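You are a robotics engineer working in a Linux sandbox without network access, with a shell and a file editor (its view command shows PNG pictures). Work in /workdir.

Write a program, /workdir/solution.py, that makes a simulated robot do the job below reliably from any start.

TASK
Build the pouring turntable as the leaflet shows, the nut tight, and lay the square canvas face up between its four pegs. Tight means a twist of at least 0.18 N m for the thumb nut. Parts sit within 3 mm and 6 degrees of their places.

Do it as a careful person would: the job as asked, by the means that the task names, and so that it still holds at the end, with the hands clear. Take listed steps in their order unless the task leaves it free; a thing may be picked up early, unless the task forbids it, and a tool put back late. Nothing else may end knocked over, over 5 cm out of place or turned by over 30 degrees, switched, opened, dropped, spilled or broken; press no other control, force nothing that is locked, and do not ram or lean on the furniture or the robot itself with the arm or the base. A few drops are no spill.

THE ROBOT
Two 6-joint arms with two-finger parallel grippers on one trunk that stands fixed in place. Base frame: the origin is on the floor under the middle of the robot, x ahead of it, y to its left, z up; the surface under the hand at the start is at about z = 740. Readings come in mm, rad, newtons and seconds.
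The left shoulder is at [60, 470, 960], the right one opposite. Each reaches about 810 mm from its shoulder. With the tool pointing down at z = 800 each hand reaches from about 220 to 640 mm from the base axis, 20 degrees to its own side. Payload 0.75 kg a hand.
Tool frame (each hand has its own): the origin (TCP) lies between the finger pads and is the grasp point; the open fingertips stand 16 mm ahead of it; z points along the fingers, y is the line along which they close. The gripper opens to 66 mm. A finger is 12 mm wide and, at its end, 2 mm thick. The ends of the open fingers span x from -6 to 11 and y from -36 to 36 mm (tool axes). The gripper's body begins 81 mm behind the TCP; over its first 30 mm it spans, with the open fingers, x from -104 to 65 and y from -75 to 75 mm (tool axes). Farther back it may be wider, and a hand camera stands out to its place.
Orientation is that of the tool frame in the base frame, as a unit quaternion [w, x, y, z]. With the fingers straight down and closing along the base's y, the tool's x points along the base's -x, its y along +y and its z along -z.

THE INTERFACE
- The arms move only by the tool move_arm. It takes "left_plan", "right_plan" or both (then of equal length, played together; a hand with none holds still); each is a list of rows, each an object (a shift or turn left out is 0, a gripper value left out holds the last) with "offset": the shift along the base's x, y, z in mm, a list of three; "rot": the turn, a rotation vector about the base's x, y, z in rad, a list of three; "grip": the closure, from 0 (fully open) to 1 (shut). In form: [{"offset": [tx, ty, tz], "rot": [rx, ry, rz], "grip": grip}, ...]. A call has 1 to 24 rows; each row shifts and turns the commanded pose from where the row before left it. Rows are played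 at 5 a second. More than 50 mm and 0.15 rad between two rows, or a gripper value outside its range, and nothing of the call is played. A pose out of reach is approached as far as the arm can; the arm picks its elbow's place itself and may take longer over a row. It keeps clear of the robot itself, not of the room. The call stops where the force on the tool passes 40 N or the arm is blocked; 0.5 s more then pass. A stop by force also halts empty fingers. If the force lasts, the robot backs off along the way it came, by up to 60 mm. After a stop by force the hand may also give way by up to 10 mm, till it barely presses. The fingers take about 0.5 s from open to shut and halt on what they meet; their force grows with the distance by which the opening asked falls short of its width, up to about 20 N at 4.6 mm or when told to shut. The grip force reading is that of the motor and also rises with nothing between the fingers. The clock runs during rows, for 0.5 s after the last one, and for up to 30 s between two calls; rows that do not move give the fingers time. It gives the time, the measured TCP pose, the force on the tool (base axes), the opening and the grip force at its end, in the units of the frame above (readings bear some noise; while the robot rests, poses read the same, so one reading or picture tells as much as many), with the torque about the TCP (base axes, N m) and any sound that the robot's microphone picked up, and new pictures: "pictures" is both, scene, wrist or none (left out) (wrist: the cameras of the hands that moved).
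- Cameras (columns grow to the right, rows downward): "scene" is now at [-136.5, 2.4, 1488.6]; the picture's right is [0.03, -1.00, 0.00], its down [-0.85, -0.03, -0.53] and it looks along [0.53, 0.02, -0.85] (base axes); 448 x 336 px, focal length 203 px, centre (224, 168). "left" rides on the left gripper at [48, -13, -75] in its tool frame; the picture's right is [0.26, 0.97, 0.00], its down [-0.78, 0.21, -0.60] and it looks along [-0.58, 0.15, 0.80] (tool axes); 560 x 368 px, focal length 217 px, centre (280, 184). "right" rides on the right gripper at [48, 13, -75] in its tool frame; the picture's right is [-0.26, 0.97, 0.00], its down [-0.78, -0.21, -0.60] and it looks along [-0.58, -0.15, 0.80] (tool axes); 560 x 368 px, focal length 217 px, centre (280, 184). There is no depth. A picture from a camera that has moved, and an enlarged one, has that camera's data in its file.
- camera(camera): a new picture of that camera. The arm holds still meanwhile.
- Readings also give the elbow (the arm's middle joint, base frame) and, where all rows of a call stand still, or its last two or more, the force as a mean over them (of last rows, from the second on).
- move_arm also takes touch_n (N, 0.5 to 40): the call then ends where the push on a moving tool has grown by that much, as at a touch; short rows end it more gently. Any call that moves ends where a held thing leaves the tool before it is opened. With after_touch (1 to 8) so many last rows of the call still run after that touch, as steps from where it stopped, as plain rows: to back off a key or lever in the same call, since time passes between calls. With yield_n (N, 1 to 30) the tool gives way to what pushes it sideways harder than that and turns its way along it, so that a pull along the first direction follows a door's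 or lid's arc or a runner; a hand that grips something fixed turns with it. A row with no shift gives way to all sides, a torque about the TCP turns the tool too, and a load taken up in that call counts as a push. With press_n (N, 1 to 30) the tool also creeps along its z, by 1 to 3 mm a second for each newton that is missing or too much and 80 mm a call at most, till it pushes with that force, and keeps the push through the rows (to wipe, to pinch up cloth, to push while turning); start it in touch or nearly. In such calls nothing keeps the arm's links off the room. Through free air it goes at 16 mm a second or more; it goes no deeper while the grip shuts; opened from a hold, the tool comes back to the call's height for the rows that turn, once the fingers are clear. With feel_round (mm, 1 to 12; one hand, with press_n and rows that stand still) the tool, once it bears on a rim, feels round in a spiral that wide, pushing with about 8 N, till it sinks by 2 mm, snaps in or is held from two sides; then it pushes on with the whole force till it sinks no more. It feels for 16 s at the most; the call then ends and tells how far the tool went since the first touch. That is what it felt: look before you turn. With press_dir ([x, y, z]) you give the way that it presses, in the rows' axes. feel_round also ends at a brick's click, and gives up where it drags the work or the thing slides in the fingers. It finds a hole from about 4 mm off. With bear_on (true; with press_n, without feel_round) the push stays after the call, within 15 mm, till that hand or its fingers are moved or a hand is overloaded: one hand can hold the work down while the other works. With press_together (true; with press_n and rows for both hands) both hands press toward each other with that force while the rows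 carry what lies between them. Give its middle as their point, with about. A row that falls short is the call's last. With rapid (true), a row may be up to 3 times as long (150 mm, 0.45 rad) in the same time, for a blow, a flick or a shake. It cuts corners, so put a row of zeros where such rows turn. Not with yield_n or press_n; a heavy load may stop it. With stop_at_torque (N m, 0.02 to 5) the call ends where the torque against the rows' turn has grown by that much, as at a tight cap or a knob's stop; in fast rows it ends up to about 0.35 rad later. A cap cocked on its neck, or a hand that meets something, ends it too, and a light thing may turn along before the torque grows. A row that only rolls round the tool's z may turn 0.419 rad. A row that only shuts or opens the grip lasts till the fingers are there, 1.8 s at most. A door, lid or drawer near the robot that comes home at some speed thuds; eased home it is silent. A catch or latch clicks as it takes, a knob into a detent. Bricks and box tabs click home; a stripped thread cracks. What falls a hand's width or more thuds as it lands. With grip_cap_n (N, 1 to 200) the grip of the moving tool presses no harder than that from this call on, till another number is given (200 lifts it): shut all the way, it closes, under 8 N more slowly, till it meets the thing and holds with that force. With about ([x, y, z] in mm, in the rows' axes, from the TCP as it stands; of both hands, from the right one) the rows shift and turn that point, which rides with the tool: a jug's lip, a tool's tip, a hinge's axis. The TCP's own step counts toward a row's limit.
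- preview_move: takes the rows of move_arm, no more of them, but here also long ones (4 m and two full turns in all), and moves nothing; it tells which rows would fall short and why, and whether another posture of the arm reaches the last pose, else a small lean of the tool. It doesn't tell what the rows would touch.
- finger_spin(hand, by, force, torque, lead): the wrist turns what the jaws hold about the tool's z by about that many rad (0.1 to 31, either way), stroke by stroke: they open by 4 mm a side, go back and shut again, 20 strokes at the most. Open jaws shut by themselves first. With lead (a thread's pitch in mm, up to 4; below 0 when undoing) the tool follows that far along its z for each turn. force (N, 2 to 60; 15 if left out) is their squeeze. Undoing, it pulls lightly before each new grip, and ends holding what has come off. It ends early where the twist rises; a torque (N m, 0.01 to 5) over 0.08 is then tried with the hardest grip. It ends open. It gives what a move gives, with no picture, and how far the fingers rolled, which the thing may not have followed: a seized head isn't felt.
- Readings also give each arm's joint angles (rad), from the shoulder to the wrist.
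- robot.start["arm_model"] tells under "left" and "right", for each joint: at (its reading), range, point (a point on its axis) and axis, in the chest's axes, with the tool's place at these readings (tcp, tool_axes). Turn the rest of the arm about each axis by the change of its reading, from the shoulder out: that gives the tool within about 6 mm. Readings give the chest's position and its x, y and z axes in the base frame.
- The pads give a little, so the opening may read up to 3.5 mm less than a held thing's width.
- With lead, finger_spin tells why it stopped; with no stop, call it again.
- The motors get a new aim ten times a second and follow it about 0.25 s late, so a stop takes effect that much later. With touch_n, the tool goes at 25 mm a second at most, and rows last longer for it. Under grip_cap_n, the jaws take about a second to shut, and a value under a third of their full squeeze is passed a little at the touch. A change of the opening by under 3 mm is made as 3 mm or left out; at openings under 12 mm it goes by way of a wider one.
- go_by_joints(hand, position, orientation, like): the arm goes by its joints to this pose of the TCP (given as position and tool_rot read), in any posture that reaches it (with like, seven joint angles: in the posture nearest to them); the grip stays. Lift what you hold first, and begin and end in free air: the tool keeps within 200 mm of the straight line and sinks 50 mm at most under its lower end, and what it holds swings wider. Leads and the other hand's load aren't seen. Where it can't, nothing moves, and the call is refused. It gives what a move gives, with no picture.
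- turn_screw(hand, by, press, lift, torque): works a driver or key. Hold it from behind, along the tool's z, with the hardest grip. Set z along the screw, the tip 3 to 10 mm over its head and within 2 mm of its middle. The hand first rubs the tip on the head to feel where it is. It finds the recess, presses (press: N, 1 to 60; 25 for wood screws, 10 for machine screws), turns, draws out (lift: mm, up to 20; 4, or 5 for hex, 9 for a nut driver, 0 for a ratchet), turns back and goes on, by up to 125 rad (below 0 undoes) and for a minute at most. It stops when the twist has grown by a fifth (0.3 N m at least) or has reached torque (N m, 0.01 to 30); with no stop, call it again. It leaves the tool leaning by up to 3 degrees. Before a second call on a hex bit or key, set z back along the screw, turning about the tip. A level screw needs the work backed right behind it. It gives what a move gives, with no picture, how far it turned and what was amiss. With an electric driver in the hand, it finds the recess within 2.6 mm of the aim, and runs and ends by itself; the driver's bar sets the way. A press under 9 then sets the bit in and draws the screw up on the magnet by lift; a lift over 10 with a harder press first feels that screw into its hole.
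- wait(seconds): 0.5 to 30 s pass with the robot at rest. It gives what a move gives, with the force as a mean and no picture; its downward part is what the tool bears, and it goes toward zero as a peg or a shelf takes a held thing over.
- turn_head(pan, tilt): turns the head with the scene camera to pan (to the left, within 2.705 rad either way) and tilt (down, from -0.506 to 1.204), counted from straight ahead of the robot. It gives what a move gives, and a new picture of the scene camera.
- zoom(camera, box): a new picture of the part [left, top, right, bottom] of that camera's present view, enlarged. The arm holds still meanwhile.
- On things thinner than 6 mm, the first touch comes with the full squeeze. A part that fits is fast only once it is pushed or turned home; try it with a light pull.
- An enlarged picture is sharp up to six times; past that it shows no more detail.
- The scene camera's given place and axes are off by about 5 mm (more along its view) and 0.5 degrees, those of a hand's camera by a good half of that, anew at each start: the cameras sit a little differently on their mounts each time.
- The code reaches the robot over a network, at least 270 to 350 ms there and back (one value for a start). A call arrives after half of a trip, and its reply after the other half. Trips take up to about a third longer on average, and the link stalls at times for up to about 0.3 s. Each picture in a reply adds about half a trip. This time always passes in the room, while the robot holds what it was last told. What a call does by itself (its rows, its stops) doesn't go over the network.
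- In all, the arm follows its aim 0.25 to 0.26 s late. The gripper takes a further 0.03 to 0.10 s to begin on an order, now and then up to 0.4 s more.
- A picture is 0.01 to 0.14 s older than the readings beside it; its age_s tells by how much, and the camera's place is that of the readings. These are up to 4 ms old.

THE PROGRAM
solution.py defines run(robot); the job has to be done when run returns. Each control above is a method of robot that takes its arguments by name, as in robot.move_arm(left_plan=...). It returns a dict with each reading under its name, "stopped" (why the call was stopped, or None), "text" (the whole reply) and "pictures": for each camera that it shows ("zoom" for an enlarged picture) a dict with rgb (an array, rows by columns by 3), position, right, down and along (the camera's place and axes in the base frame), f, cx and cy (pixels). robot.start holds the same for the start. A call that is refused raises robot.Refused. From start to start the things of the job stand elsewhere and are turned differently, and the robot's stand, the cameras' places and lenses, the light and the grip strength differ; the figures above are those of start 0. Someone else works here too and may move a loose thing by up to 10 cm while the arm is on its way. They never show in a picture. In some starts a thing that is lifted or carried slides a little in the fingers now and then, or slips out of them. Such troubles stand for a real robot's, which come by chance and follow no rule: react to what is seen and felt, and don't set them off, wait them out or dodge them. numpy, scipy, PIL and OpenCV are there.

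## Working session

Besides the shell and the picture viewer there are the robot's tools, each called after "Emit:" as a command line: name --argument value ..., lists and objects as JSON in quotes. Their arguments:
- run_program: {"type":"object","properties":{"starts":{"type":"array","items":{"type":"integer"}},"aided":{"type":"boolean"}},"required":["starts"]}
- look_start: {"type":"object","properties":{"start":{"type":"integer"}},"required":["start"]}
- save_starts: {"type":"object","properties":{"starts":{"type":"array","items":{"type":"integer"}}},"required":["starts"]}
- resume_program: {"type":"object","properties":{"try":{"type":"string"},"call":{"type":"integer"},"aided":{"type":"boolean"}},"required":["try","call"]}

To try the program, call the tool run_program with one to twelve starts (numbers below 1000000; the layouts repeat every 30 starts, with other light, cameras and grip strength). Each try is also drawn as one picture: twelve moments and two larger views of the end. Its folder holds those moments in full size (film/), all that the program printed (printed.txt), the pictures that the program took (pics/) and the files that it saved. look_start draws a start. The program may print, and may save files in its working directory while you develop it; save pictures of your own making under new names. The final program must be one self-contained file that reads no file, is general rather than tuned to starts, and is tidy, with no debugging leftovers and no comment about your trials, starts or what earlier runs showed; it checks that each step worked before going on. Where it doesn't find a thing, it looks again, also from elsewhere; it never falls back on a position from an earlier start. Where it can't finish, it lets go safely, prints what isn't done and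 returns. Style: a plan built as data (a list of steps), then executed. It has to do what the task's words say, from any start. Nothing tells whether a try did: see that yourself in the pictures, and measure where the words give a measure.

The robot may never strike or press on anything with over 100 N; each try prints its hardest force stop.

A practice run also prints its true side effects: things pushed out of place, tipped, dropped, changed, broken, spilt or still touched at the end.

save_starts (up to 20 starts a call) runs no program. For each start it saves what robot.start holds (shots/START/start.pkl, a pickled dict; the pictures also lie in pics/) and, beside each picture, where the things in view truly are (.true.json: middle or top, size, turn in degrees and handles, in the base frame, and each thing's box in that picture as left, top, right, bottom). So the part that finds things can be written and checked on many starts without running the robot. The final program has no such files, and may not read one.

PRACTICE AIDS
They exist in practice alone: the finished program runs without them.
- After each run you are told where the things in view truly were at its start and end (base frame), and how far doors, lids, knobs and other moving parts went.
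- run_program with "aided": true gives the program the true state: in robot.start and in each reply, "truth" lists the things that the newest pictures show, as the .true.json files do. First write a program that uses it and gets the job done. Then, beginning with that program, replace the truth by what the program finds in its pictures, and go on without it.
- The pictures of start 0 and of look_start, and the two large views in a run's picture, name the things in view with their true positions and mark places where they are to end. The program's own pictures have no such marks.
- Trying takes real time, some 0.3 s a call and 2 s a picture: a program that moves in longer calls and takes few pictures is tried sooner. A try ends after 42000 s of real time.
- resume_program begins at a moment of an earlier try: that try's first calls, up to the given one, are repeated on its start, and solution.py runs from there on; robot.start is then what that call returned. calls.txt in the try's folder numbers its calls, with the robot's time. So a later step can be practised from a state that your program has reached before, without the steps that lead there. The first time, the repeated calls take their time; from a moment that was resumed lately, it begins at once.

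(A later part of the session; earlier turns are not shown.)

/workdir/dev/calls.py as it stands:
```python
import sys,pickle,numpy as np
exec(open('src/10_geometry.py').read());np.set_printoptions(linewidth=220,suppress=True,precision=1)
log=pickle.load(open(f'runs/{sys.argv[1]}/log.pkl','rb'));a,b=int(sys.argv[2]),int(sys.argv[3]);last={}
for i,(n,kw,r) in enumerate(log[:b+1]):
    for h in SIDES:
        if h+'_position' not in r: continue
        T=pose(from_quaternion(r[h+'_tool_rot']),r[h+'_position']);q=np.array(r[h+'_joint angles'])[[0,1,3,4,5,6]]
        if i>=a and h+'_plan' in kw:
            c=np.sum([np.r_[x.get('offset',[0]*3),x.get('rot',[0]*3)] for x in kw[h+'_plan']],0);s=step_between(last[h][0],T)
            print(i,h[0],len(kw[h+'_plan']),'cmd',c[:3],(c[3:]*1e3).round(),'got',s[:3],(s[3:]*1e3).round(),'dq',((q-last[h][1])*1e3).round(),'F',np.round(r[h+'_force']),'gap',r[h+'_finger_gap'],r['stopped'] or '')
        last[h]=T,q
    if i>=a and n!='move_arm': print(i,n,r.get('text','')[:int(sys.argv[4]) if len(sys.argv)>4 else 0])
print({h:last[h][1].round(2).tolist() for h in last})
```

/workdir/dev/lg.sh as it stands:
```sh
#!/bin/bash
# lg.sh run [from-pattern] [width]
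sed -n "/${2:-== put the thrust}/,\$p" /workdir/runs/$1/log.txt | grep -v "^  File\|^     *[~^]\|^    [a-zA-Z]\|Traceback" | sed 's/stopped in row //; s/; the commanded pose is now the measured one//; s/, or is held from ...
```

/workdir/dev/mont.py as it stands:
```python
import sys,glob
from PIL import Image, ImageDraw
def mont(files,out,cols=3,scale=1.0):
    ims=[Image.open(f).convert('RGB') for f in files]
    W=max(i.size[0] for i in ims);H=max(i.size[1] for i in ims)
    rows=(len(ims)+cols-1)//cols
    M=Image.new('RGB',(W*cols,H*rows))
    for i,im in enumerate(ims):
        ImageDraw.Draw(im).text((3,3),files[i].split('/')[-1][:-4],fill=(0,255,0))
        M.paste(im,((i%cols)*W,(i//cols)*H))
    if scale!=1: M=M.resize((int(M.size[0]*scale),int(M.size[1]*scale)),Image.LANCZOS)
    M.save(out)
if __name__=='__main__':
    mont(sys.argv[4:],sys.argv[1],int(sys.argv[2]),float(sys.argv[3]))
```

View /tmp/m.jpg

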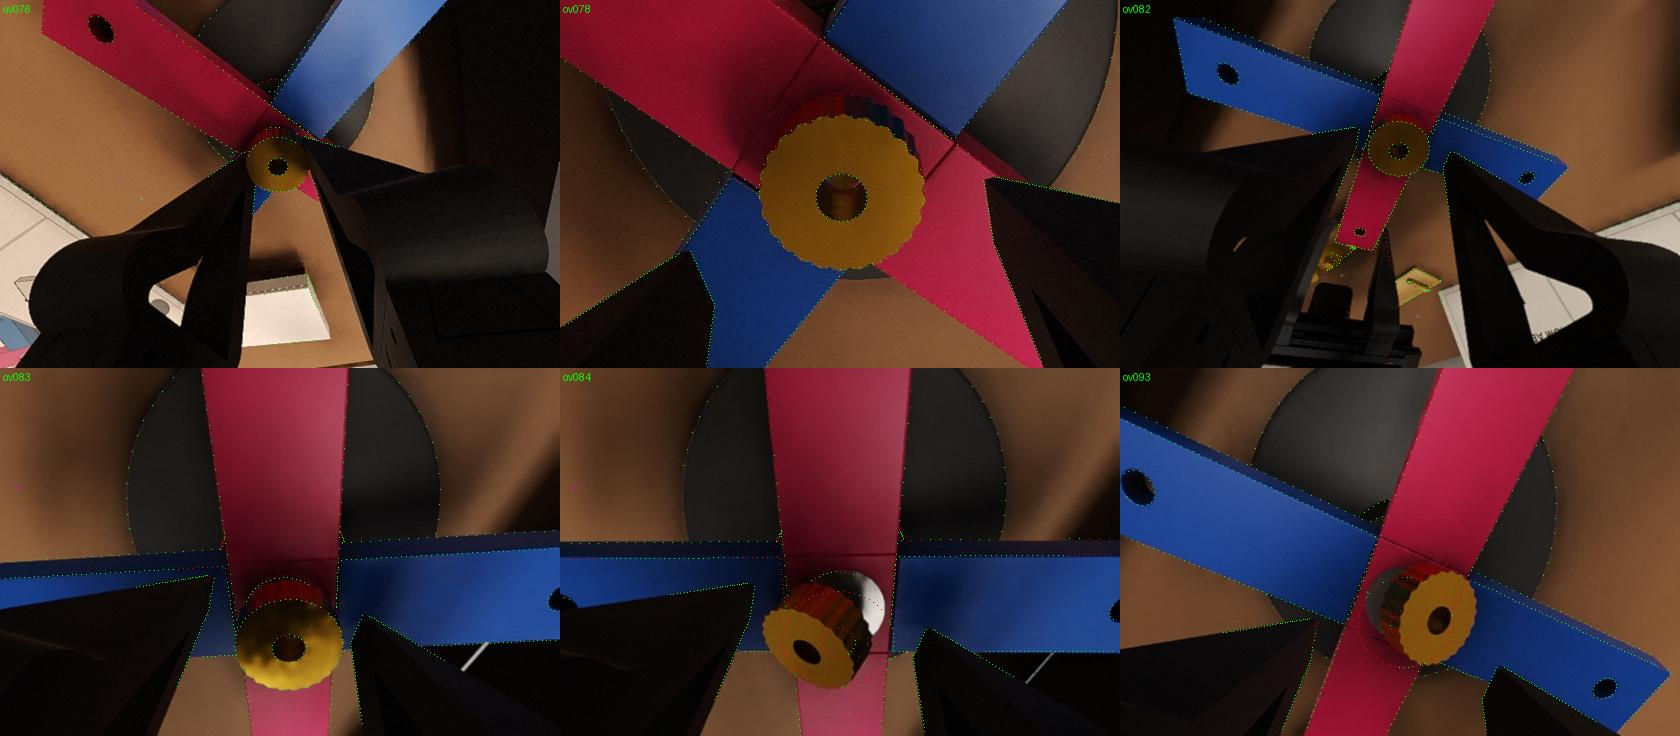

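```bash
cd /workdir && python3 dev/mont.py /tmp/m.jpg 3 1 runs/048_start19/ov0{38,39,40,41,42,48}.jpg
```

```text
(no output)
```

View /tmp/m.jpg

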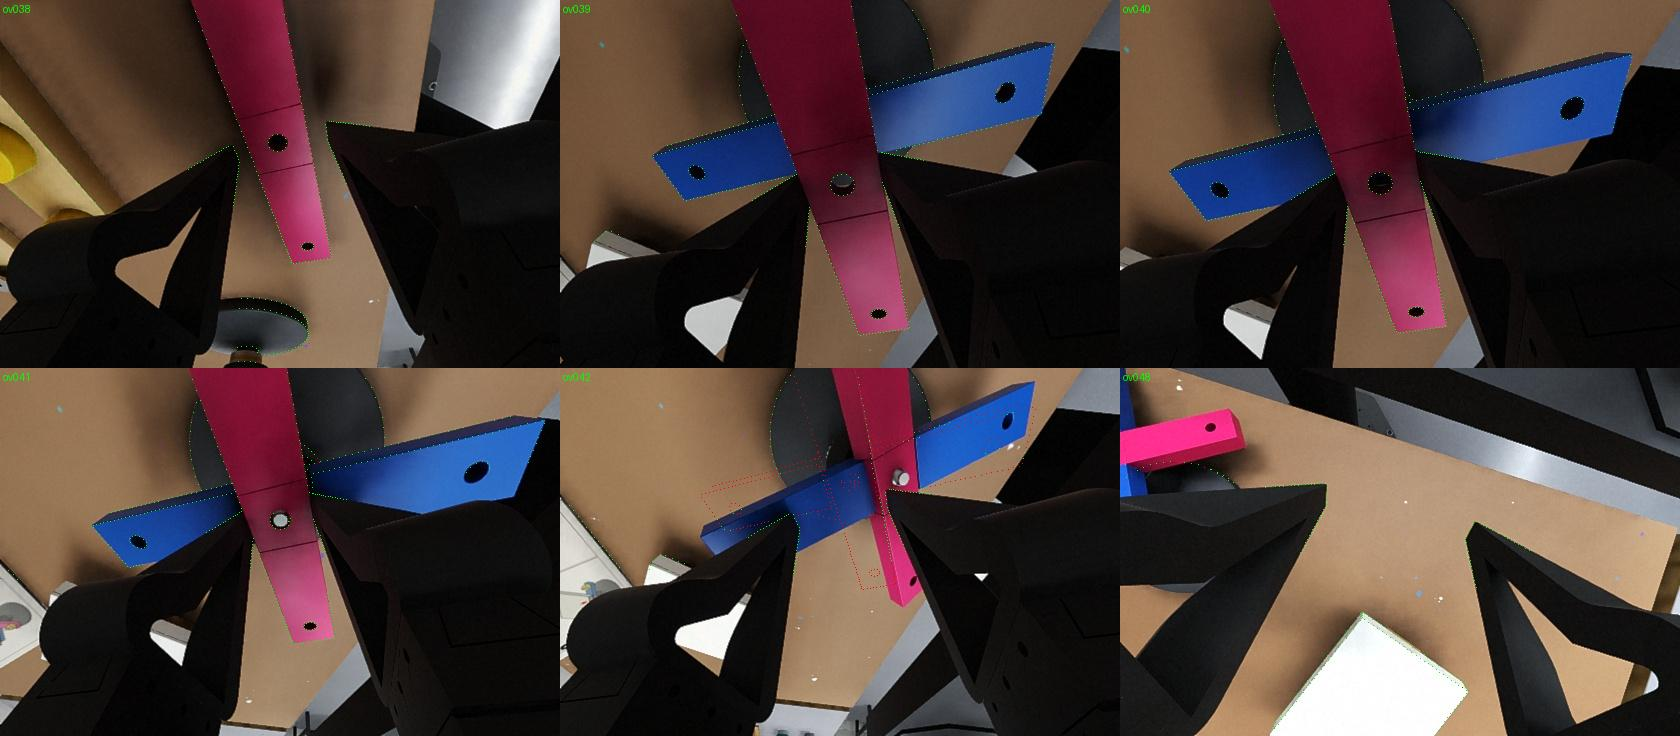

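```bash
cd /workdir && dev/lg.sh 048_start35 "== find" 200 | grep -v "^  merit" | head -62 | tail -42; ls runs/048_start35/film; python3 dev/mont.py /tmp/m.jpg 3 1 runs/048_start35/ov0{11,12,18,19,20}.jpg $(ls runs/048_start35/film/* | tail -1)
```

```text
  discover pink arm None 
#11 pic6 left: 
  discover pink arm None 
#14 pic7 left: 
  discover pink arm None 
#17 pic8 right: foot 0.67/1.0(1.3,-0.9,0.2)
  discover pink arm [ 193. -209.  740.] (3.4,-2.2,0.0)
#20 pic9 right: foot 0.69/1.0(1.6,-0.4,0.2)
#23 pic10 right: 
== put the thrust bearing on the spindle bearing
move bearing left 1.14 lean 0.15
#27 pic11 left: *bearing! 0.07/0.7(48.4,54.0,0.6)
#28 pic12 left: *bearing! 0.07/0.9(52.2,58.1,0.6)
!! TROUBLE the bearing is not where it should be
== recover
#36 pic16 scene: foot 0.73/0.6(1.8,0.1,0.2)
#36 pic16 scene: foot 0.63/0.6(1.9,0.2,0.2)
#36 pic16 scene: 
  discover bearing None 
#39 pic17 left: 
  discover bearing None 
#41 pic18 left: 
  discover bearing None 
#43 pic19 left: foot 0.65/0.4(2.1,0.0,0.2)
  discover bearing None 
#45 pic20 left: 
  discover bearing None 
#47 pic21 left: 
  discover bearing None 
#49 pic22 left: foot 0.59/1.4(2.3,0.1,0.3)
  discover bearing None 
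#52 pic23 left: foot 0.58/0.9(2.5,-0.1,0.3)
  discover bearing None 
#56 pic24 right: foot 0.70/0.6(2.5,-0.2,0.3)
  discover bearing None 
#58 pic25 right: 
  discover bearing None 
#60 pic26 right: foot 0.67/0.7(2.2,-0.5,0.4)
  discover bearing None 
#62 pic27 right: 
  discover bearing None 
#64 pic28 right: 
00_0s.png
01_32s.png
02_72s.png
03_97s.png
04_123s.png
05_161s.png
06_224s.png
07_285s.png
08_343s.png
09_413s.png
10_549s.png
11_628s.png
```

View /workdir/runs/048_start35/film.png

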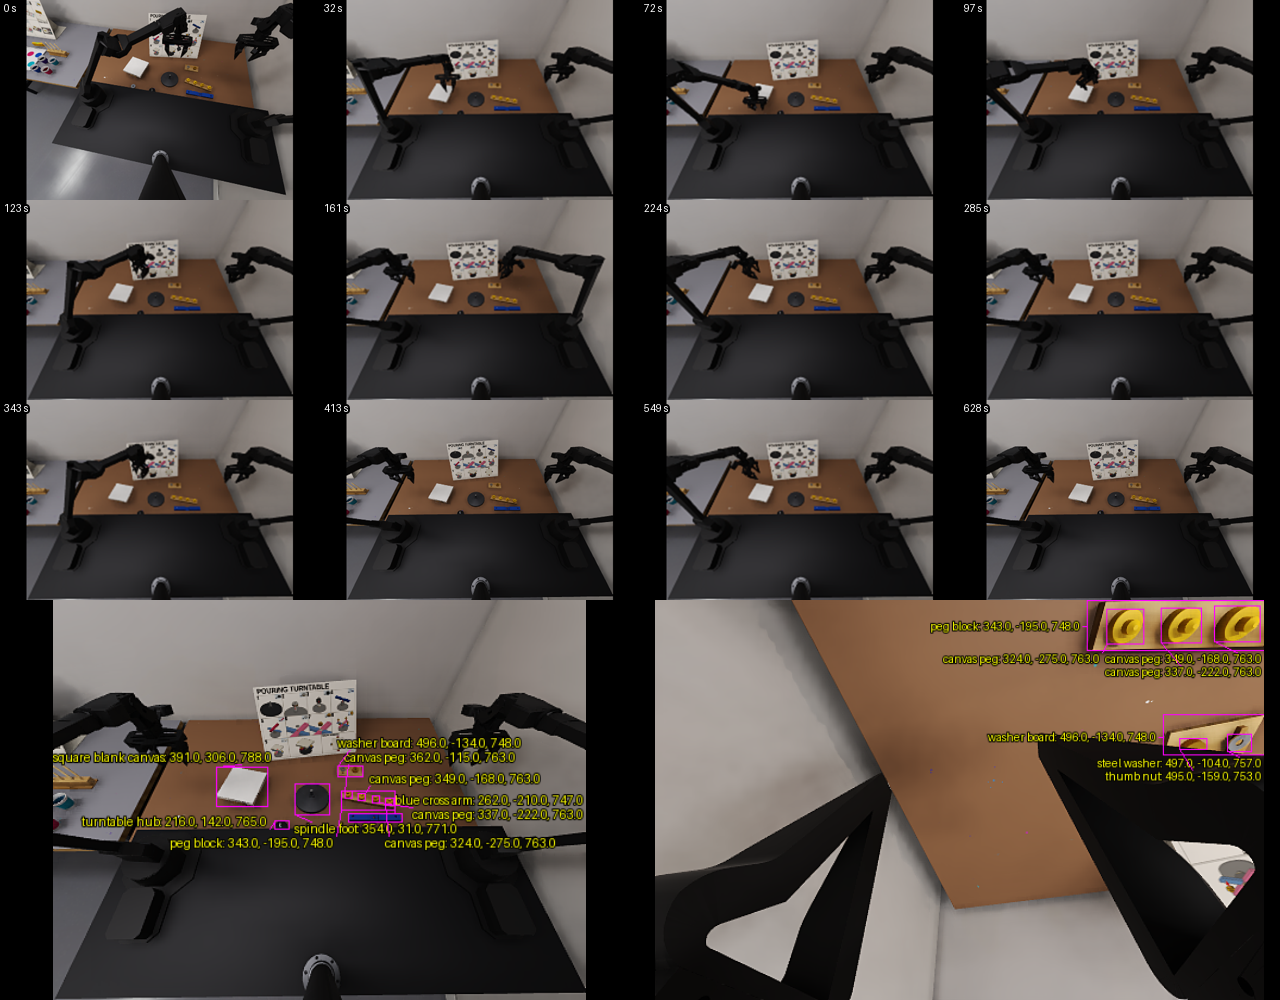

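```bash
cd /workdir && python3 dev/mont.py /tmp/m.jpg 3 1 runs/048_start35/ov0{11,17,18,19,20,22}.jpg
```

```text
(no output)
```

View /tmp/m.jpg

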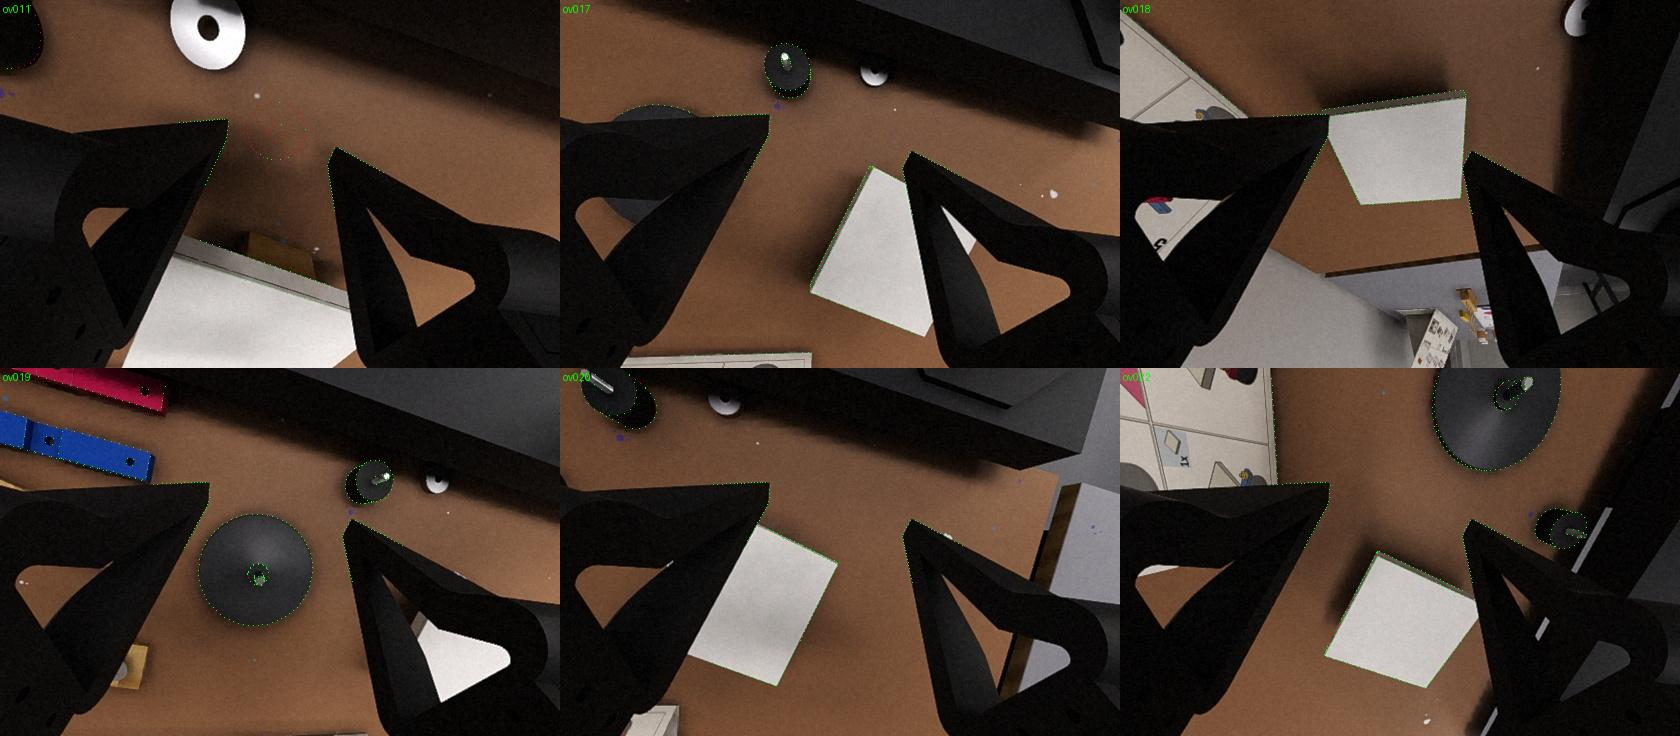

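```bash
cd /workdir && dev/lg.sh 048_start36 "== screw the" 230 | grep -v "^   nut\|stroke" | sed -n '12,75p'
```

```text
#358 pic67 left: pink arm! 0.31/2.0, hub! 0.25/0.2, *foot 0.62/0.7(-2.0,-1.5,0.3), *nut 0.69/0.9(-1.8,-1.2,0.9)
#374 pic68 left: hub! 0.32/1.1, *foot 0.67/1.0(-2.1,-1.3,0.3), *nut 0.75/2.0(-1.9,-1.5,0.2)
#385 pic69 left: pink arm! 0.32/2.8, blue arm! 0.30/1.3, hub! 0.30/0.1, *foot 0.66/0.4(-2.3,-2.1,0.1), *nut 0.74/2.3(-1.4,-2.7,0.8)
#401 pic70 left: pink arm! 0.26/1.1, blue arm! 0.17/1.3, hub! 0.17/1.4, *foot 0.64/0.5(-2.0,-1.5,-0.1), *nut 0.60/3.2(-1.8,-1.3,-0.2)
#424 pic71 left: pink arm 0.70/3.6, blue arm 0.73/4.5, *foot 0.62/2.2(-2.0,-1.3,-0.0), *nut 0.72/2.8(-1.7,-1.1,-0.5)
#449 pic72 left: blue arm 0.81/3.5, washer board! 0.23/0.5, *foot 0.66/1.1(-2.6,-0.8,-0.2), *hub 0.41/0.5(-3.5,-1.6,0.1)
#450 pic73 left: blue arm 0.66/5.2, *nut 0.60/1.0(-3.0,-1.5,0.4)
   gauge nut [0.6 0.6 0.6] [ 0.29 -0.15 -0.02] (-3.1,-1.5,0.1)
#459 pic74 right: *foot 0.54/0.8(-2.6,-0.2,-0.0), *blue arm 0.76/2.4(-3.3,-0.8,-0.2), *pink arm 0.78/1.7(-3.3,-0.8,-0.1)
== put a peg into the first hole of the blue arm peg
#462 pic75 right: 
  merit 0.7 tilt 0
  discover peg [ 438. -373.  740.] (-2.2,0.3,-0.1) (0, 0):0.70 (0, 1):0.38 (0, 2):0.27 (0, 3):0.44
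move peg right 1.31 lean 0.45
#466 pic77 right: *peg 0.68/1.0(-2.2,0.0,-0.0)
#469 pic78 right: *peg 0.58/0.5(-2.2,-0.1,-0.1)
#478 pic79 right: *foot! 0.00/0.0(-2.4,-0.2,-0.0), *blue arm 0.76/1.5(-3.0,-0.8,-0.2), *peg 0.59/1.5(-2.9,-0.2,-0.3)
#482 pic80 right: *foot! 0.00/0.0(-2.3,-0.2,-0.1), *blue arm 0.77/1.2(-2.9,-0.7,-0.3), *peg 0.61/0.7(-2.6,-0.8,-0.4)
   lower 4 | 13.2 e0.1 F3 | 11.5 e0.5 F3 | 11.7 e1.9 F4 | 9.6 e1.4 F4 | 7.5 e2.1 F3 | 6.6 e1.6 F7 | 6.1 e2.7 F10
   push [-6.59  0.61 -0.23] [-1.8 -0.7 28.1]
#502 pic81 right: *foot! 0.00/0.0(-2.3,-0.4,-0.1), *blue arm 0.78/0.9(-1.0,-1.2,-0.3)
#503 pic82 right: *peg! 0.21/0.8(3.5,1.3,-5.8)
   gauge peg [0. 0. 0. 0. 0.] NONE peg:[349, -132, 763] y-86 t0 peg:[352, -187, 763] y-86 t0 peg:[355, -242, 763] y-86 t0 peg:[425, 46, 836] y-99 t34
#509 pic83 left: pink arm 0.81/3.0, hub! 0.21/0.7, peg 0.51/3.3, *foot 0.57/0.3(-3.0,-0.0,-0.1), *blue arm 0.82/0.8(-2.1,-0.7,-0.3)
#510 pic84 left: foot 0.58/1.0(-3.0,-0.1,-0.1), *peg! 0.32/1.5(-1.9,1.2,0.7)
   gauge peg [0. 0. 0. 0. 0.] NONE peg:[349, -132, 763] y-86 t0 peg:[352, -187, 763] y-86 t0 peg:[355, -242, 763] y-86 t0 peg:[425, 46, 836] y-99 t34
!! TROUBLE the peg did not stay in its place
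== recover
#519 pic88 scene: foot 0.63/0.4(-3.0,0.0,-0.1)
#519 pic88 scene: foot 0.63/0.9(-2.9,-0.2,-0.1)
#519 pic88 scene: 
  merit 0.58 tilt 48
  discover peg [425.  59. 823.] (-3.2,1.8,1.5) (0, 0):0.45 (0, 1):0.45 (0, 2):0.38 (0, 3):0.42 (83, 0):0.51 (83, 1):0.58 (83, 2):0.41 (83, 3):0.54
== put a peg into the first hole of the blue arm peg
#521 pic89 left: *foot! 0.00/0.0(-2.8,0.2,-0.0), *blue arm 0.79/2.0(-1.6,-0.6,-0.3)
#522 pic90 left: *peg! 0.32/0.8(-2.4,0.5,1.0)
   gauge peg [0. 0. 0. 0. 0.] NONE peg:[349, -132, 763] y-86 t0 peg:[352, -187, 763] y-86 t0 peg:[355, -242, 763] y-86 t0 peg:[425, 46, 836] y-99 t34
move peg right 1.9 lean 0.6
#525 pic91 right: foot 0.37/0.5(-3.0,0.2,-0.1), *peg 0.73/1.3(-2.8,-1.0,-0.1)
#529 pic92 right: foot 0.43/0.7(-2.9,0.2,-0.1), *peg 0.71/1.7(-2.9,-1.0,-0.2)
#536 pic93 right: *foot! 0.00/0.0(-2.9,0.2,-0.1), *blue arm 0.63/0.3(-2.0,-0.6,-0.3), *peg 0.65/1.8(-2.4,0.2,-1.6)
#541 pic94 right: hub! 0.00/0.0, *foot! 0.00/0.0(-2.9,0.3,-0.1), *blue arm! 0.22/2.8(-3.8,-1.4,-1.3), *peg 0.68/0.5(-3.1,-1.0,-1.9)
   lower 5 | 19.5 e6.4 F17
#551 STOPPED 1 (right hand): it sank and bears again
   felt [ 1.77 -0.21 -3.71]
   lower 5
   push [ 10.   -10.2   -6.48] [ 9.5  3.5 25.4]
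#562 pic95 right: pink arm! 0.17/1.1, peg! 0.27/1.7, *foot! 0.35/0.3(-2.9,0.3,-0.1), *blue arm! 0.20/1.4(-2.6,-0.6,-0.3)
#563 pic96 right: pink arm! 0.15/1.3, hub! 0.18/0.3, peg! 0.21/2.2, *foot! 0.30/0.5(-2.9,0.3,-0.1), *blue arm! 0.13/0.3(-2.6,-0.6,-0.3)
!! TROUBLE the blue arm is not where it should be
== recover
#573 pic100 scene: pink arm! 0.15/1.8, blue arm! 0.05/2.5, foot 0.64/0.4(-2.8,0.3,-0.1)
#573 pic100 scene: pink arm! 0.13/1.0, blue arm! 0.13/2.1, foot 0.57/0.9(-2.7,0.2,-0.1)
#573 pic100 scene: pink arm! 0.06/0.8
  merit 0.59 tilt 0
  discover peg [500.  20. 740.] (-9.8,-18.0,5.0) (0, 0):0.59 (0, 1):0.39 (0, 2):0.43 (0, 3):0.45
  merit 0.47 tilt 128
  discover peg [420.  34. 850.] (-5.1,15.6,4.8) (0, 0):0.39 (0, 1):0.34 (0, 2):0.37 (0, 3):0.41 (83, 0):0.34 (83, 1):0.38 (83, 2):0.41 (83, 3):0.47
== put a peg into the first hole of the blue arm peg
move peg right 1.8 lean 0.45
#575 pic101 right: *peg 0.63/1.1(-1.2,-0.8,-0.0)
#579 pic102 right: *peg 0.68/1.5(-1.3,-0.9,-0.1)
#589 pic103 right: peg! 0.21/1.5, *foot! 0.00/0.0(-2.9,0.1,-0.0), *blue arm 0.81/2.0(-2.6,-0.7,-0.3), *peg 0.64/4.6(-1.3,-1.1,0.7)
#594 pic104 right: peg! 0.22/2.0, nut! 0.16/1.0, *foot 0.42/0.5(-2.8,0.1,-0.0), *blue arm 0.51/3.7(-4.5,-0.7,-1.3), *peg 0.63/1.9(-2.4,-0.1,-0.0)
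```

```bash
cd /workdir && python3 dev/calls.py 048_start36 478 502 | cut -c1-170;  python3 dev/calls.py 048_start36 534 552 | cut -c1-170; python3 dev/mont.py /tmp/m.jpg 3 1 runs/048_start36/ov0{80,81,84,92,93,94}.jpg
```

```text
478 zoom 
479 r 2 cmd [  2.7  -2.9 -20.2] [ 11. -17.  -3.] got [  2.    0.4 -15.4] [ 18. -25.  11.] dq [  0.   2.  60. -18. -88.   9.] F [1. 3. 4.] gap 26.4 
480 r 1 cmd [ 2.6 -0.6 -2.1] [  4.  -1. -11.] got [ 2.9 -1.2 -1.8] [  5.  -6. -10.] dq [ -3.   0.   8.  -7. -17.  12.] F [1. 2. 3.] gap 26.4 
481 r 1 cmd [1.4 2.1 1.6] [ 3.  1. -1.] got [ 0.2 -0.1 -2.1] [-6.  6. -1.] dq [  0.   9. -10.   0.  10.   0.] F [ -8. -11.   0.] gap 26.4 
482 zoom 
483 r 1 cmd [-1.1 -0.3 -4.5] [-2.  6.  1.] got [-0.6 -0.1 -4.6] [-4.  5. -2.] dq [ 0.  8. -3.  6.  2.  0.] F [ -8. -11.   1.] gap 26.4 
484 r 1 cmd [ 0.2  0.3 -2.8] [ 2. -1.  0.] got [ 0.6  0.9 -1.6] [ 5. -3.  1.] dq [ 0.  4.  0.  0. -7.  0.] F [-5. -8.  2.] gap 26.4 
485 r 1 cmd [-0.3 -0.4 -2. ] [-2.  2. -0.] got [ 0.3  0.4 -0.9] [2. 1. 0.] dq [-2.  2.  0.  0. -5.  0.] F [-5. -6.  2.] gap 26.4 
486 r 1 cmd [-0.6 -0.8 -1.5] [-4.  3. -1.] got [-0.6 -1.3 -2.7] [-6.  7. -3.] dq [0. 3. 0. 1. 7. 0.] F [ -8. -12.  -0.] gap 26.4 
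487 r 1 cmd [ 0.2  0.5 -2.3] [ 2. -1.  1.] got [ 0.3  0.4 -0.3] [ 2. -1.  0.] dq [ 0.  0. -2.  0. -4.  2.] F [-3. -4.  3.] gap 26.4 
488 r 1 cmd [-0.1  0.1 -2.5] [0. 0. 0.] got [ 0.3  0.4 -1.7] [ 1. -2. -2.] dq [ 0.  4.  0.  0. -3.  0.] F [-4. -6.  3.] gap 26.4 
489 r 1 cmd [-0.3 -0.3 -2.7] [-1.  2. -0.] got [0.5 1.2 0.2] [ 5. -2. -1.] dq [ 0.  0.  2. -1. -9.  3.] F [0. 1. 4.] gap 26.4 
490 r 1 cmd [-0.7 -1.4 -3.2] [-7.  5. -1.] got [-0.1 -0.6 -2.1] [-0. -0.  2.] dq [ 0.  1.  5. -2. -7.  2.] F [-1. -1.  4.] gap 26.4 
491 r 1 cmd [-0.7 -0.9 -3. ] [-5.  4. -1.] got [ 0.7 -2.4 -2.1] [-8.  4.  0.] dq [-3.  2.  0.  2.  7. -5.] F [-7. -9.  3.] gap 26.4 
492 r 1 cmd [-0.4  0.5 -5. ] [2. 2. 1.] got [ 0.2  1.3 -0.9] [0. 0. 0.] dq [ 1.  5. -5.  1.  0.  0.] F [ -8. -11.   7.] gap 26.4 
493 r 1 cmd [-0.5  0.1 -5.2] [0. 2. 1.] got [-1.   2.7 -0.5] [ 7. -3.  2.] dq [ 2.  4. -2.  0. -8.  0.] F [-3. -2. 10.] gap 26.4 
494 r 24 cmd [-15.8 -15.  -55.6] [-128.  145.   10.] got [ -3.6   0.  -12.6] [-40.  79.   9.] dq [-10.  59. -98.  74. 109. -60.] F [-1. -0. 29.] gap 26.4 
495 r 3 cmd [0. 0. 0.] [0. 0. 0.] got [ 0.   0.  -0.3] [0. 0. 0.] dq [0. 2. 0. 0. 0. 0.] F [-2. -1. 28.] gap 26.4 
496 r 4 cmd [ 8.5 15.3 52.7] [ 80. -54.   2.] got [-0.5 -1.8  2.4] [-4.  8. -5.] dq [ 0. -4. -3.  5. 14.  2.] F [ 6. 10.  6.] gap 26.4 
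497 r 1 cmd [ 2.2  4.2 12.2] [ 21. -15.   1.] got [-0.3 -0.8  1.4] [-6.  4. -0.] dq [-2. -1. -4.  0. 11.  0.] F [-4. -7.  1.] gap 26.4 
498 r 1 cmd [ 1.  -0.2  2.5] [ 3. -3. -1.] got [ 0.  -0.1  0.1] [0. 0. 0.] dq [0. 0. 0. 0. 2. 0.] F [ 0.  0. -1.] gap 26.4 
499 r 1 cmd [-0.5  0.3 -1. ] [-1.  0.  1.] got [-0.1  0.   0.1] [0. 0. 0.] dq [0. 0. 0. 0. 0. 0.] F [1. 1. 1.] gap 26.4 
500 r 2 cmd [0 0 0] [0. 0. 0.] got [0. 0. 0.] [0. 0. 0.] dq [0. 0. 0. 0. 0. 0.] F [2. 2. 1.] gap 43.5 
501 r 5 cmd [ 1.1  1.6 51.5] [ 22. -15.   1.] got [-0.5  0.4 34. ] [3. 1. 3.] dq [  0. -39. -44.   7.  78. -11.] F [ 2.  0. -5.] gap 43.5 
502 camera 
{'left': [0.06, -0.27, 2.09, 0.05, 1.26, 0.1], 'right': [0.97, 0.87, 0.87, -0.08, 1.05, 0.3]}
534 r 5 cmd [ 1.6 -0.3 43.5] [ 10. -16.  -0.] got [ 0.6  0.8 34.8] [ 7. -6.  2.] dq [  0. -77.   0. -25.  56.  47.] F [ 7.  5. -5.] gap 26.4 
535 r 20 cmd [ 69.5 186.7  76.1] [   53.   -55. -1066.] got [ 70.5 186.2  77.2] [   -9.    16. -1061.] dq [ 290.  110. -510. -326. -355. 1552.] F [-6. -6.  1.] gap 26.4 
536 zoom 
537 r 2 cmd [ -0.4  -4.3 -23.7] [-27.   4.  -8.] got [  2.6  -2.5 -13.7] [ -6. -13. -15.] dq [  0.  14.  23. -14. -43.   5.] F [1. 0. 5.] gap 26.4 
538 r 1 cmd [0.  6.1 4.4] [11. -5.  7.] got [-0.2  2.7 -0.9] [ 2.  5. -1.] dq [  3.   8. -13.   2.   3.   5.] F [-7. -8.  3.] gap 26.4 
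539 r 1 cmd [-0.8 -0.1 -1. ] [-3. -0.  5.] got [-0.2  1.1  0. ] [-1. -0.  6.] dq [ 0.  4. -8. -2.  9.  0.] F [-6. -9.  3.] gap 26.4 
540 r 1 cmd [-0.9 -2.4 -2.9] [-4.  2. -1.] got [-0.4  0.4 -0.2] [ 3. -1.  3.] dq [ 0.  2.  0.  3. -2. -7.] F [2. 3. 5.] gap 26.4 
541 zoom 
542 r 1 cmd [ 0.1 -2.8 -5.8] [-16.   1.  -3.] got [ 0.2  0.2 -1.5] [ -1. -12.  -1.] dq [  4.   0.   7.  -8. -16.   2.] F [6. 6. 6.] gap 26.1 
543 r 1 cmd [-0.3 -1.8 -5.2] [-10.   2.  -1.] got [-0.3 -1.6 -2.1] [-9.  1. -0.] dq [ 0.  0.  3. -7.  4.  3.] F [1. 2. 7.] gap 26.4 
544 r 1 cmd [-0.  -0.4 -4.3] [-2.  0. -0.] got [-0.5  0.5 -1.2] [0. 0. 0.] dq [ 2.  1.  0.  1. -2.  0.] F [1. 0. 9.] gap 26.4 
545 r 1 cmd [ 0.4 -0.8 -4.4] [-5. -1. -2.] got [-0.4  1.  -0.9] [ 3. -3.  1.] dq [  1.   0.   5.  -1. -12.   0.] F [-1.  2. 11.] gap 26.4 
546 r 1 cmd [ 0.8 -1.6 -4.9] [-9. -2. -3.] got [ 0.   0.2 -1.2] [-2. -4. -1.] dq [ 0.  2.  0. -2. -2.  0.] F [-5. -4. 12.] gap 26.4 
547 r 1 cmd [ 0.8 -1.8 -5. ] [-10.  -2.  -4.] got [ 1.6  0.7 -0.9] [ 1. -9. -4.] dq [  4.   4.  -1. -14. -10.  13.] F [ 2.  2. 14.] gap 26.4 
548 r 1 cmd [-0.6 -2.4 -5.7] [-15.   4.  -1.] got [ 1.4 -0.3 -1. ] [-6. -7.  2.] dq [  0.   3.  -6. -12.   0.   1.] F [-2. -3. 14.] gap 26.4 
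549 r 1 cmd [-1.8 -2.2 -5.8] [-14.   9.   3.] got [ 1.6 -1.2 -0.8] [-5. -4.  0.] dq [-2.  0.  0. -9.  0.  5.] F [-1.  0. 15.] gap 26.4 
550 r 1 cmd [-4.1 -1.  -4.1] [-8. 19. 10.] got [ 1.4 -2.6 -0.5] [ 0. 12. -5.] dq [-7.  2.  0. 12.  8. -6.] F [ 0.  1. 17.] gap 26.4 
551 r 1 cmd [0 0 0] [0. 0. 0.] got [ -2.    5.  -22.6] [-101.   85.   36.] dq [   2.  124. -200.  -35.  210.   36.] F [2. 4. 1.] gap 26.4 stopped in row 1 (right hand): i
552 r 1 cmd [-0.4  0.6  0.6] [ 0. -0.  1.] got [0.  0.  0.1] [0. 0. 0.] dq [0. 0. 0. 0. 0. 0.] F [-2. -1.  0.] gap 26.4 
{'left': [0.05, -0.28, 2.12, 0.06, 1.25, 0.09], 'right': [0.89, 0.9, 0.96, 0.26, 0.88, 2.56]}
```

View /tmp/m.jpg

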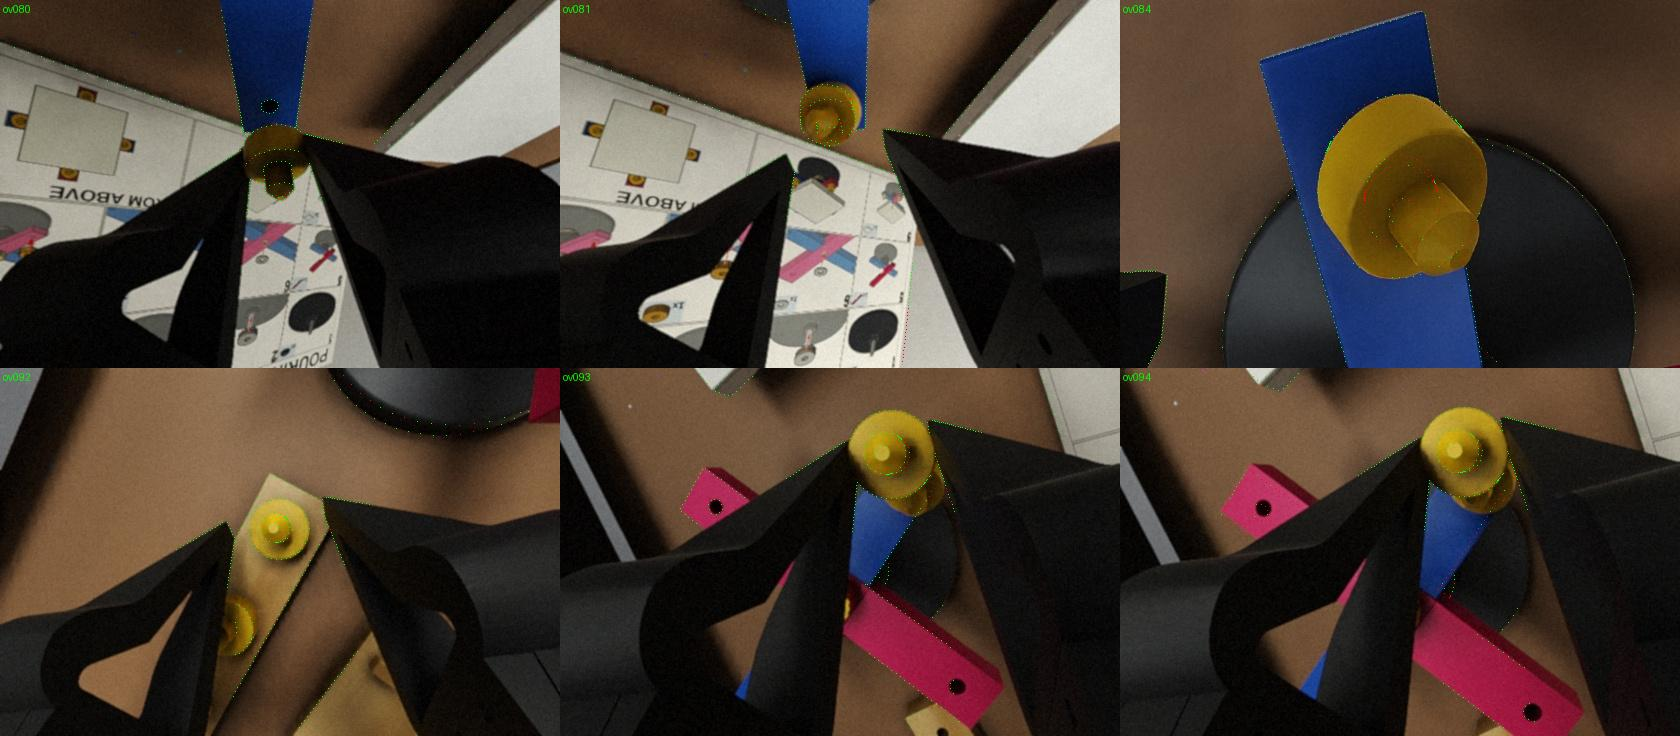

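```bash
cd /workdir && cat > dev/pegs.py <<'EOF'
import glob,re,sys
for d in sorted(sum((glob.glob(f'/workdir/runs/{r}_start*') for r in sys.argv[1:]),[])):
    on=False;out=''
    for l in open(d+'/log.txt'):
        if l.startswith('== '):
            if out: print(out[:200])
            on='put a peg' in l;out=d[14:] if on else ''
        elif on:
            if l.startswith('move'): out+=' L'+l.split()[-1]+l.split()[2][0]
            if l.startswith('   lower'):
                s=re.findall(r'\| (\S+) e(\S+) F(\S+)',l)
                out+=' ['+(f'{len(s)}: {s[-1][0]} e{s[-1][1]} F{s[-1][2]}' if s else '')+']'
            if l.startswith('   felt'): out+=' felt'
            if l.startswith('   push'): out+=' P'+','.join(f'{float(x):.0f}' for x in re.findall(r'-?\d+\.\d*',l)[:3])
            if l.startswith('   gauge'): out+=' G'+('NONE' if 'NONE' in l else re.findall(r'\[([^\]]*)\]',l)[1].split()[-1])
            if l.startswith('press'): out+=' PRESS'
EOF
python3 dev/pegs.py 046 047 048 | sed 's/_start/_/' | cut -c1-130
```

```text
046_10 L0.45r [5: 4.7 e2.2 F8] P-1,-1,-1 G-0.04
046_10 L0.0r [5: 4.2 e2.7 F7] P1,0,-2 G-0.24
046_10 L0.3r [7: 0.1 e2.0 F7] P-2,-1,-2 G0.17
046_10 L1.91r [3: 11.7 e0.9 F3] felt [3: 2.0 e1.0 F4] P-1,0,-1 G0.36
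046_13 L0.6r [7: 1.1 e2.0 F7] P1,0,-0 G2.9 PRESS P0,3,-2 G-0.1
046_13 L0.0r [5: 6.5 e4.1 F10] P-1,3,9
046_13 [7: 1.8 e3.6 F8] P0,2,6 G5.39 PRESS P0,1,-1 G0.12
046_13 L0.0l [4: 2.5 e1.8 F7] P-0,0,-1 G0.
046_13 L0.0r [6: 4.6 e3.9 F9] P2,-1,-0 G0.47
046_14 L0.45r [5: 5.0 e2.1 F8] P-3,2,-0 G0.78
046_14 L0.0r [6: 1.7 e2.8 F9] P0,-1,-1 G0.1
046_14 L0.45r [5: 3.4 e1.8 F7] P2,-1,-2 G-0.62
046_14 L0.0r [5: 7.5 e1.8 F8] felt [2: 4.4 e3.0 F6] P2,0,0 G0.74
046_15 L0.45r [7: 2.3 e1.4 F6] P-1,2,-1 G-0.07
046_15 L0.0r [6: 0.8 e2.7 F8] P0,-0,-1 G0.11
046_15 L0.45r [9: 0.5 e1.8 F6] P-2,-0,-2 G0.34
046_15 L0.0r [7: 0.3 e1.9 F8] P-0,0,-2 G0.42
046_9 L0.45r [6: 6.7 e1.8 F9] felt [5: 1.3 e1.6 F5] P-3,2,-1 G0.78
046_9 L0.0r [7: -1.1 e1.9 F5] P1,-2,-2 G-0.04
046_9 L0.45r [6: 0.5 e2.4 F3] P-2,-2,-7 G0.43
046_9 L0.0r [7: -0.2 e0.9 F7] P-2,0,-2 G-0.19
047_12 L0.45r [6: 3.8 e2.6 F8] P-1,-1,-2 G0.17
047_12 L0.0r [7: 1.5 e2.3 F8] P0,0,-2 G0.46
047_12 L0.45r [6: 4.2 e2.5 F9] P2,-1,-2 G0.01
047_12 L0.0r [5: 4.0 e3.9 F8] P2,-0,-1 G0.02
047_16 L0.45r [6: 6.5 e2.0 F9] felt [2: 6.4 e3.9 F6] P4,-1,7 GNONE PRESS P-15,16,-47 GNONE
047_16 L0.3r [10: -0.1 e0.9 F6] P-1,0,-2 G1.19
047_16 L0.0r [6: 0.5 e3.5 F6] P-1,-2,-0 G0.21
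047_16 L0.0r [7: 0.1 e0.8 F7] P-0,2,-1 G-1.23
047_16
047_16
047_16
047_16
047_16
047_17 L0.3r [4: 11.9 e1.2 F4] felt [4: 1.3 e4.1 F6] P2,-1,-2 G0.12
047_17 L0.0r [5: 2.5 e1.9 F8] P1,0,-1 G0.3
047_17 L0.3r [5: 3.5 e2.4 F8] P-1,1,-1 G-0.24
047_17 L0.0r [6: 1.5 e2.2 F8] P-0,1,-0 G-0.39
047_3 L0.45r [8: -0.5 e1.6 F8] P-1,-0,-1 G-0.26
047_3 L0.0r [6: 2.6 e2.7 F9] P-1,2,-1 G0.39
047_3 L0.0r [6: 1.4 e3.0 F8] P-1,-0,-1 G-0.03
047_3 L0.45r [7: 2.6 e1.4 F8] P2,-0,-1 G-0.24
048_34 L0.45r [6: 2.6 e5.0 F8] P-1,-1,-2 G0.57
048_34 L0.0r [6: 3.4 e4.0 F10] P-0,1,-1 G0.21
048_34 L0.45r [6: 2.7 e2.2 F8] P1,-1,-1 G-0.3
048_34 L0.0r [5: 2.5 e4.3 F8] P1,-1,-1 G0.16
048_36 L0.45r [7: 6.1 e2.7 F10] P-7,1,-0 GNONE GNONE
048_36 GNONE L0.6r [1: 19.5 e6.4 F17] felt [] P10,-10,-6
048_36 L0.45r [1: 30.7 e2.8 F20] felt [7: 18.4 e4.3 F14] [1: 17.2 e2.6 F11] felt [5: 17.8 e1.2 F4] [5: 6.8 e3.3 F8] felt [2: 5.9 e
048_36 L0.45r [1: 30.2 e2.8 F22] felt [5: 33.9 e0.4 F2] [1: 31.2 e2.4 F19] felt [4: 19.7 e6.3 F9] [1: 19.3 e2.1 F15] felt [4: 20.6
048_36 L0.15r [1: 17.4 e0.8 F19] felt [4: 19.6 e1.7 F6]
048_37 L0.45r [6: 3.3 e2.4 F10] P-0,-0,-1 G-0.08
048_37 L0.0r [6: 2.2 e0.7 F8] P0,2,-1 G0.49
048_37 L0.0r [6: -1.1 e0.7 F7] P-1,1,-1 G0.08
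048_37 L0.3r [5: 8.2 e1.4 F7] felt [3: 7.9 e1.7 F6] [8: 1.5 e3.7 F9] P-2,0,-2 G0.1
048_38 L0.45r [7: 1.8 e2.2 F8] P-0,-0,-2 G0.3
048_38 L0.0r [5: 6.9 e2.2 F9] felt [] P0,-2,-2 G0.03
048_38 L0.45r [7: -0.3 e1.3 F6] P-0,-1,-2 G-0.23
048_38 L0.0r [6: 1.6 e4.6 F8] P0,-1,-2 G-1.03
048_41 L0.0r [6: 2.1 e2.6 F8] P-1,2,-2 G0.17
048_41 L0.45r [7: 0.5 e1.2 F6] P-1,-1,-2 G-0.23
048_41 L0.3r [6: 2.3 e2.5 F7] P2,-1,-1 G0.08
048_41 L0.0r [5: 7.9 e1.4 F7] felt [2: 8.2 e2.5 F6] [6: 7.2 e2.9 F10] felt [4: 7.2 e2.2 F13] [5: 7.5 e2.1 F8] felt [] P-1,-2,-2 G-
```

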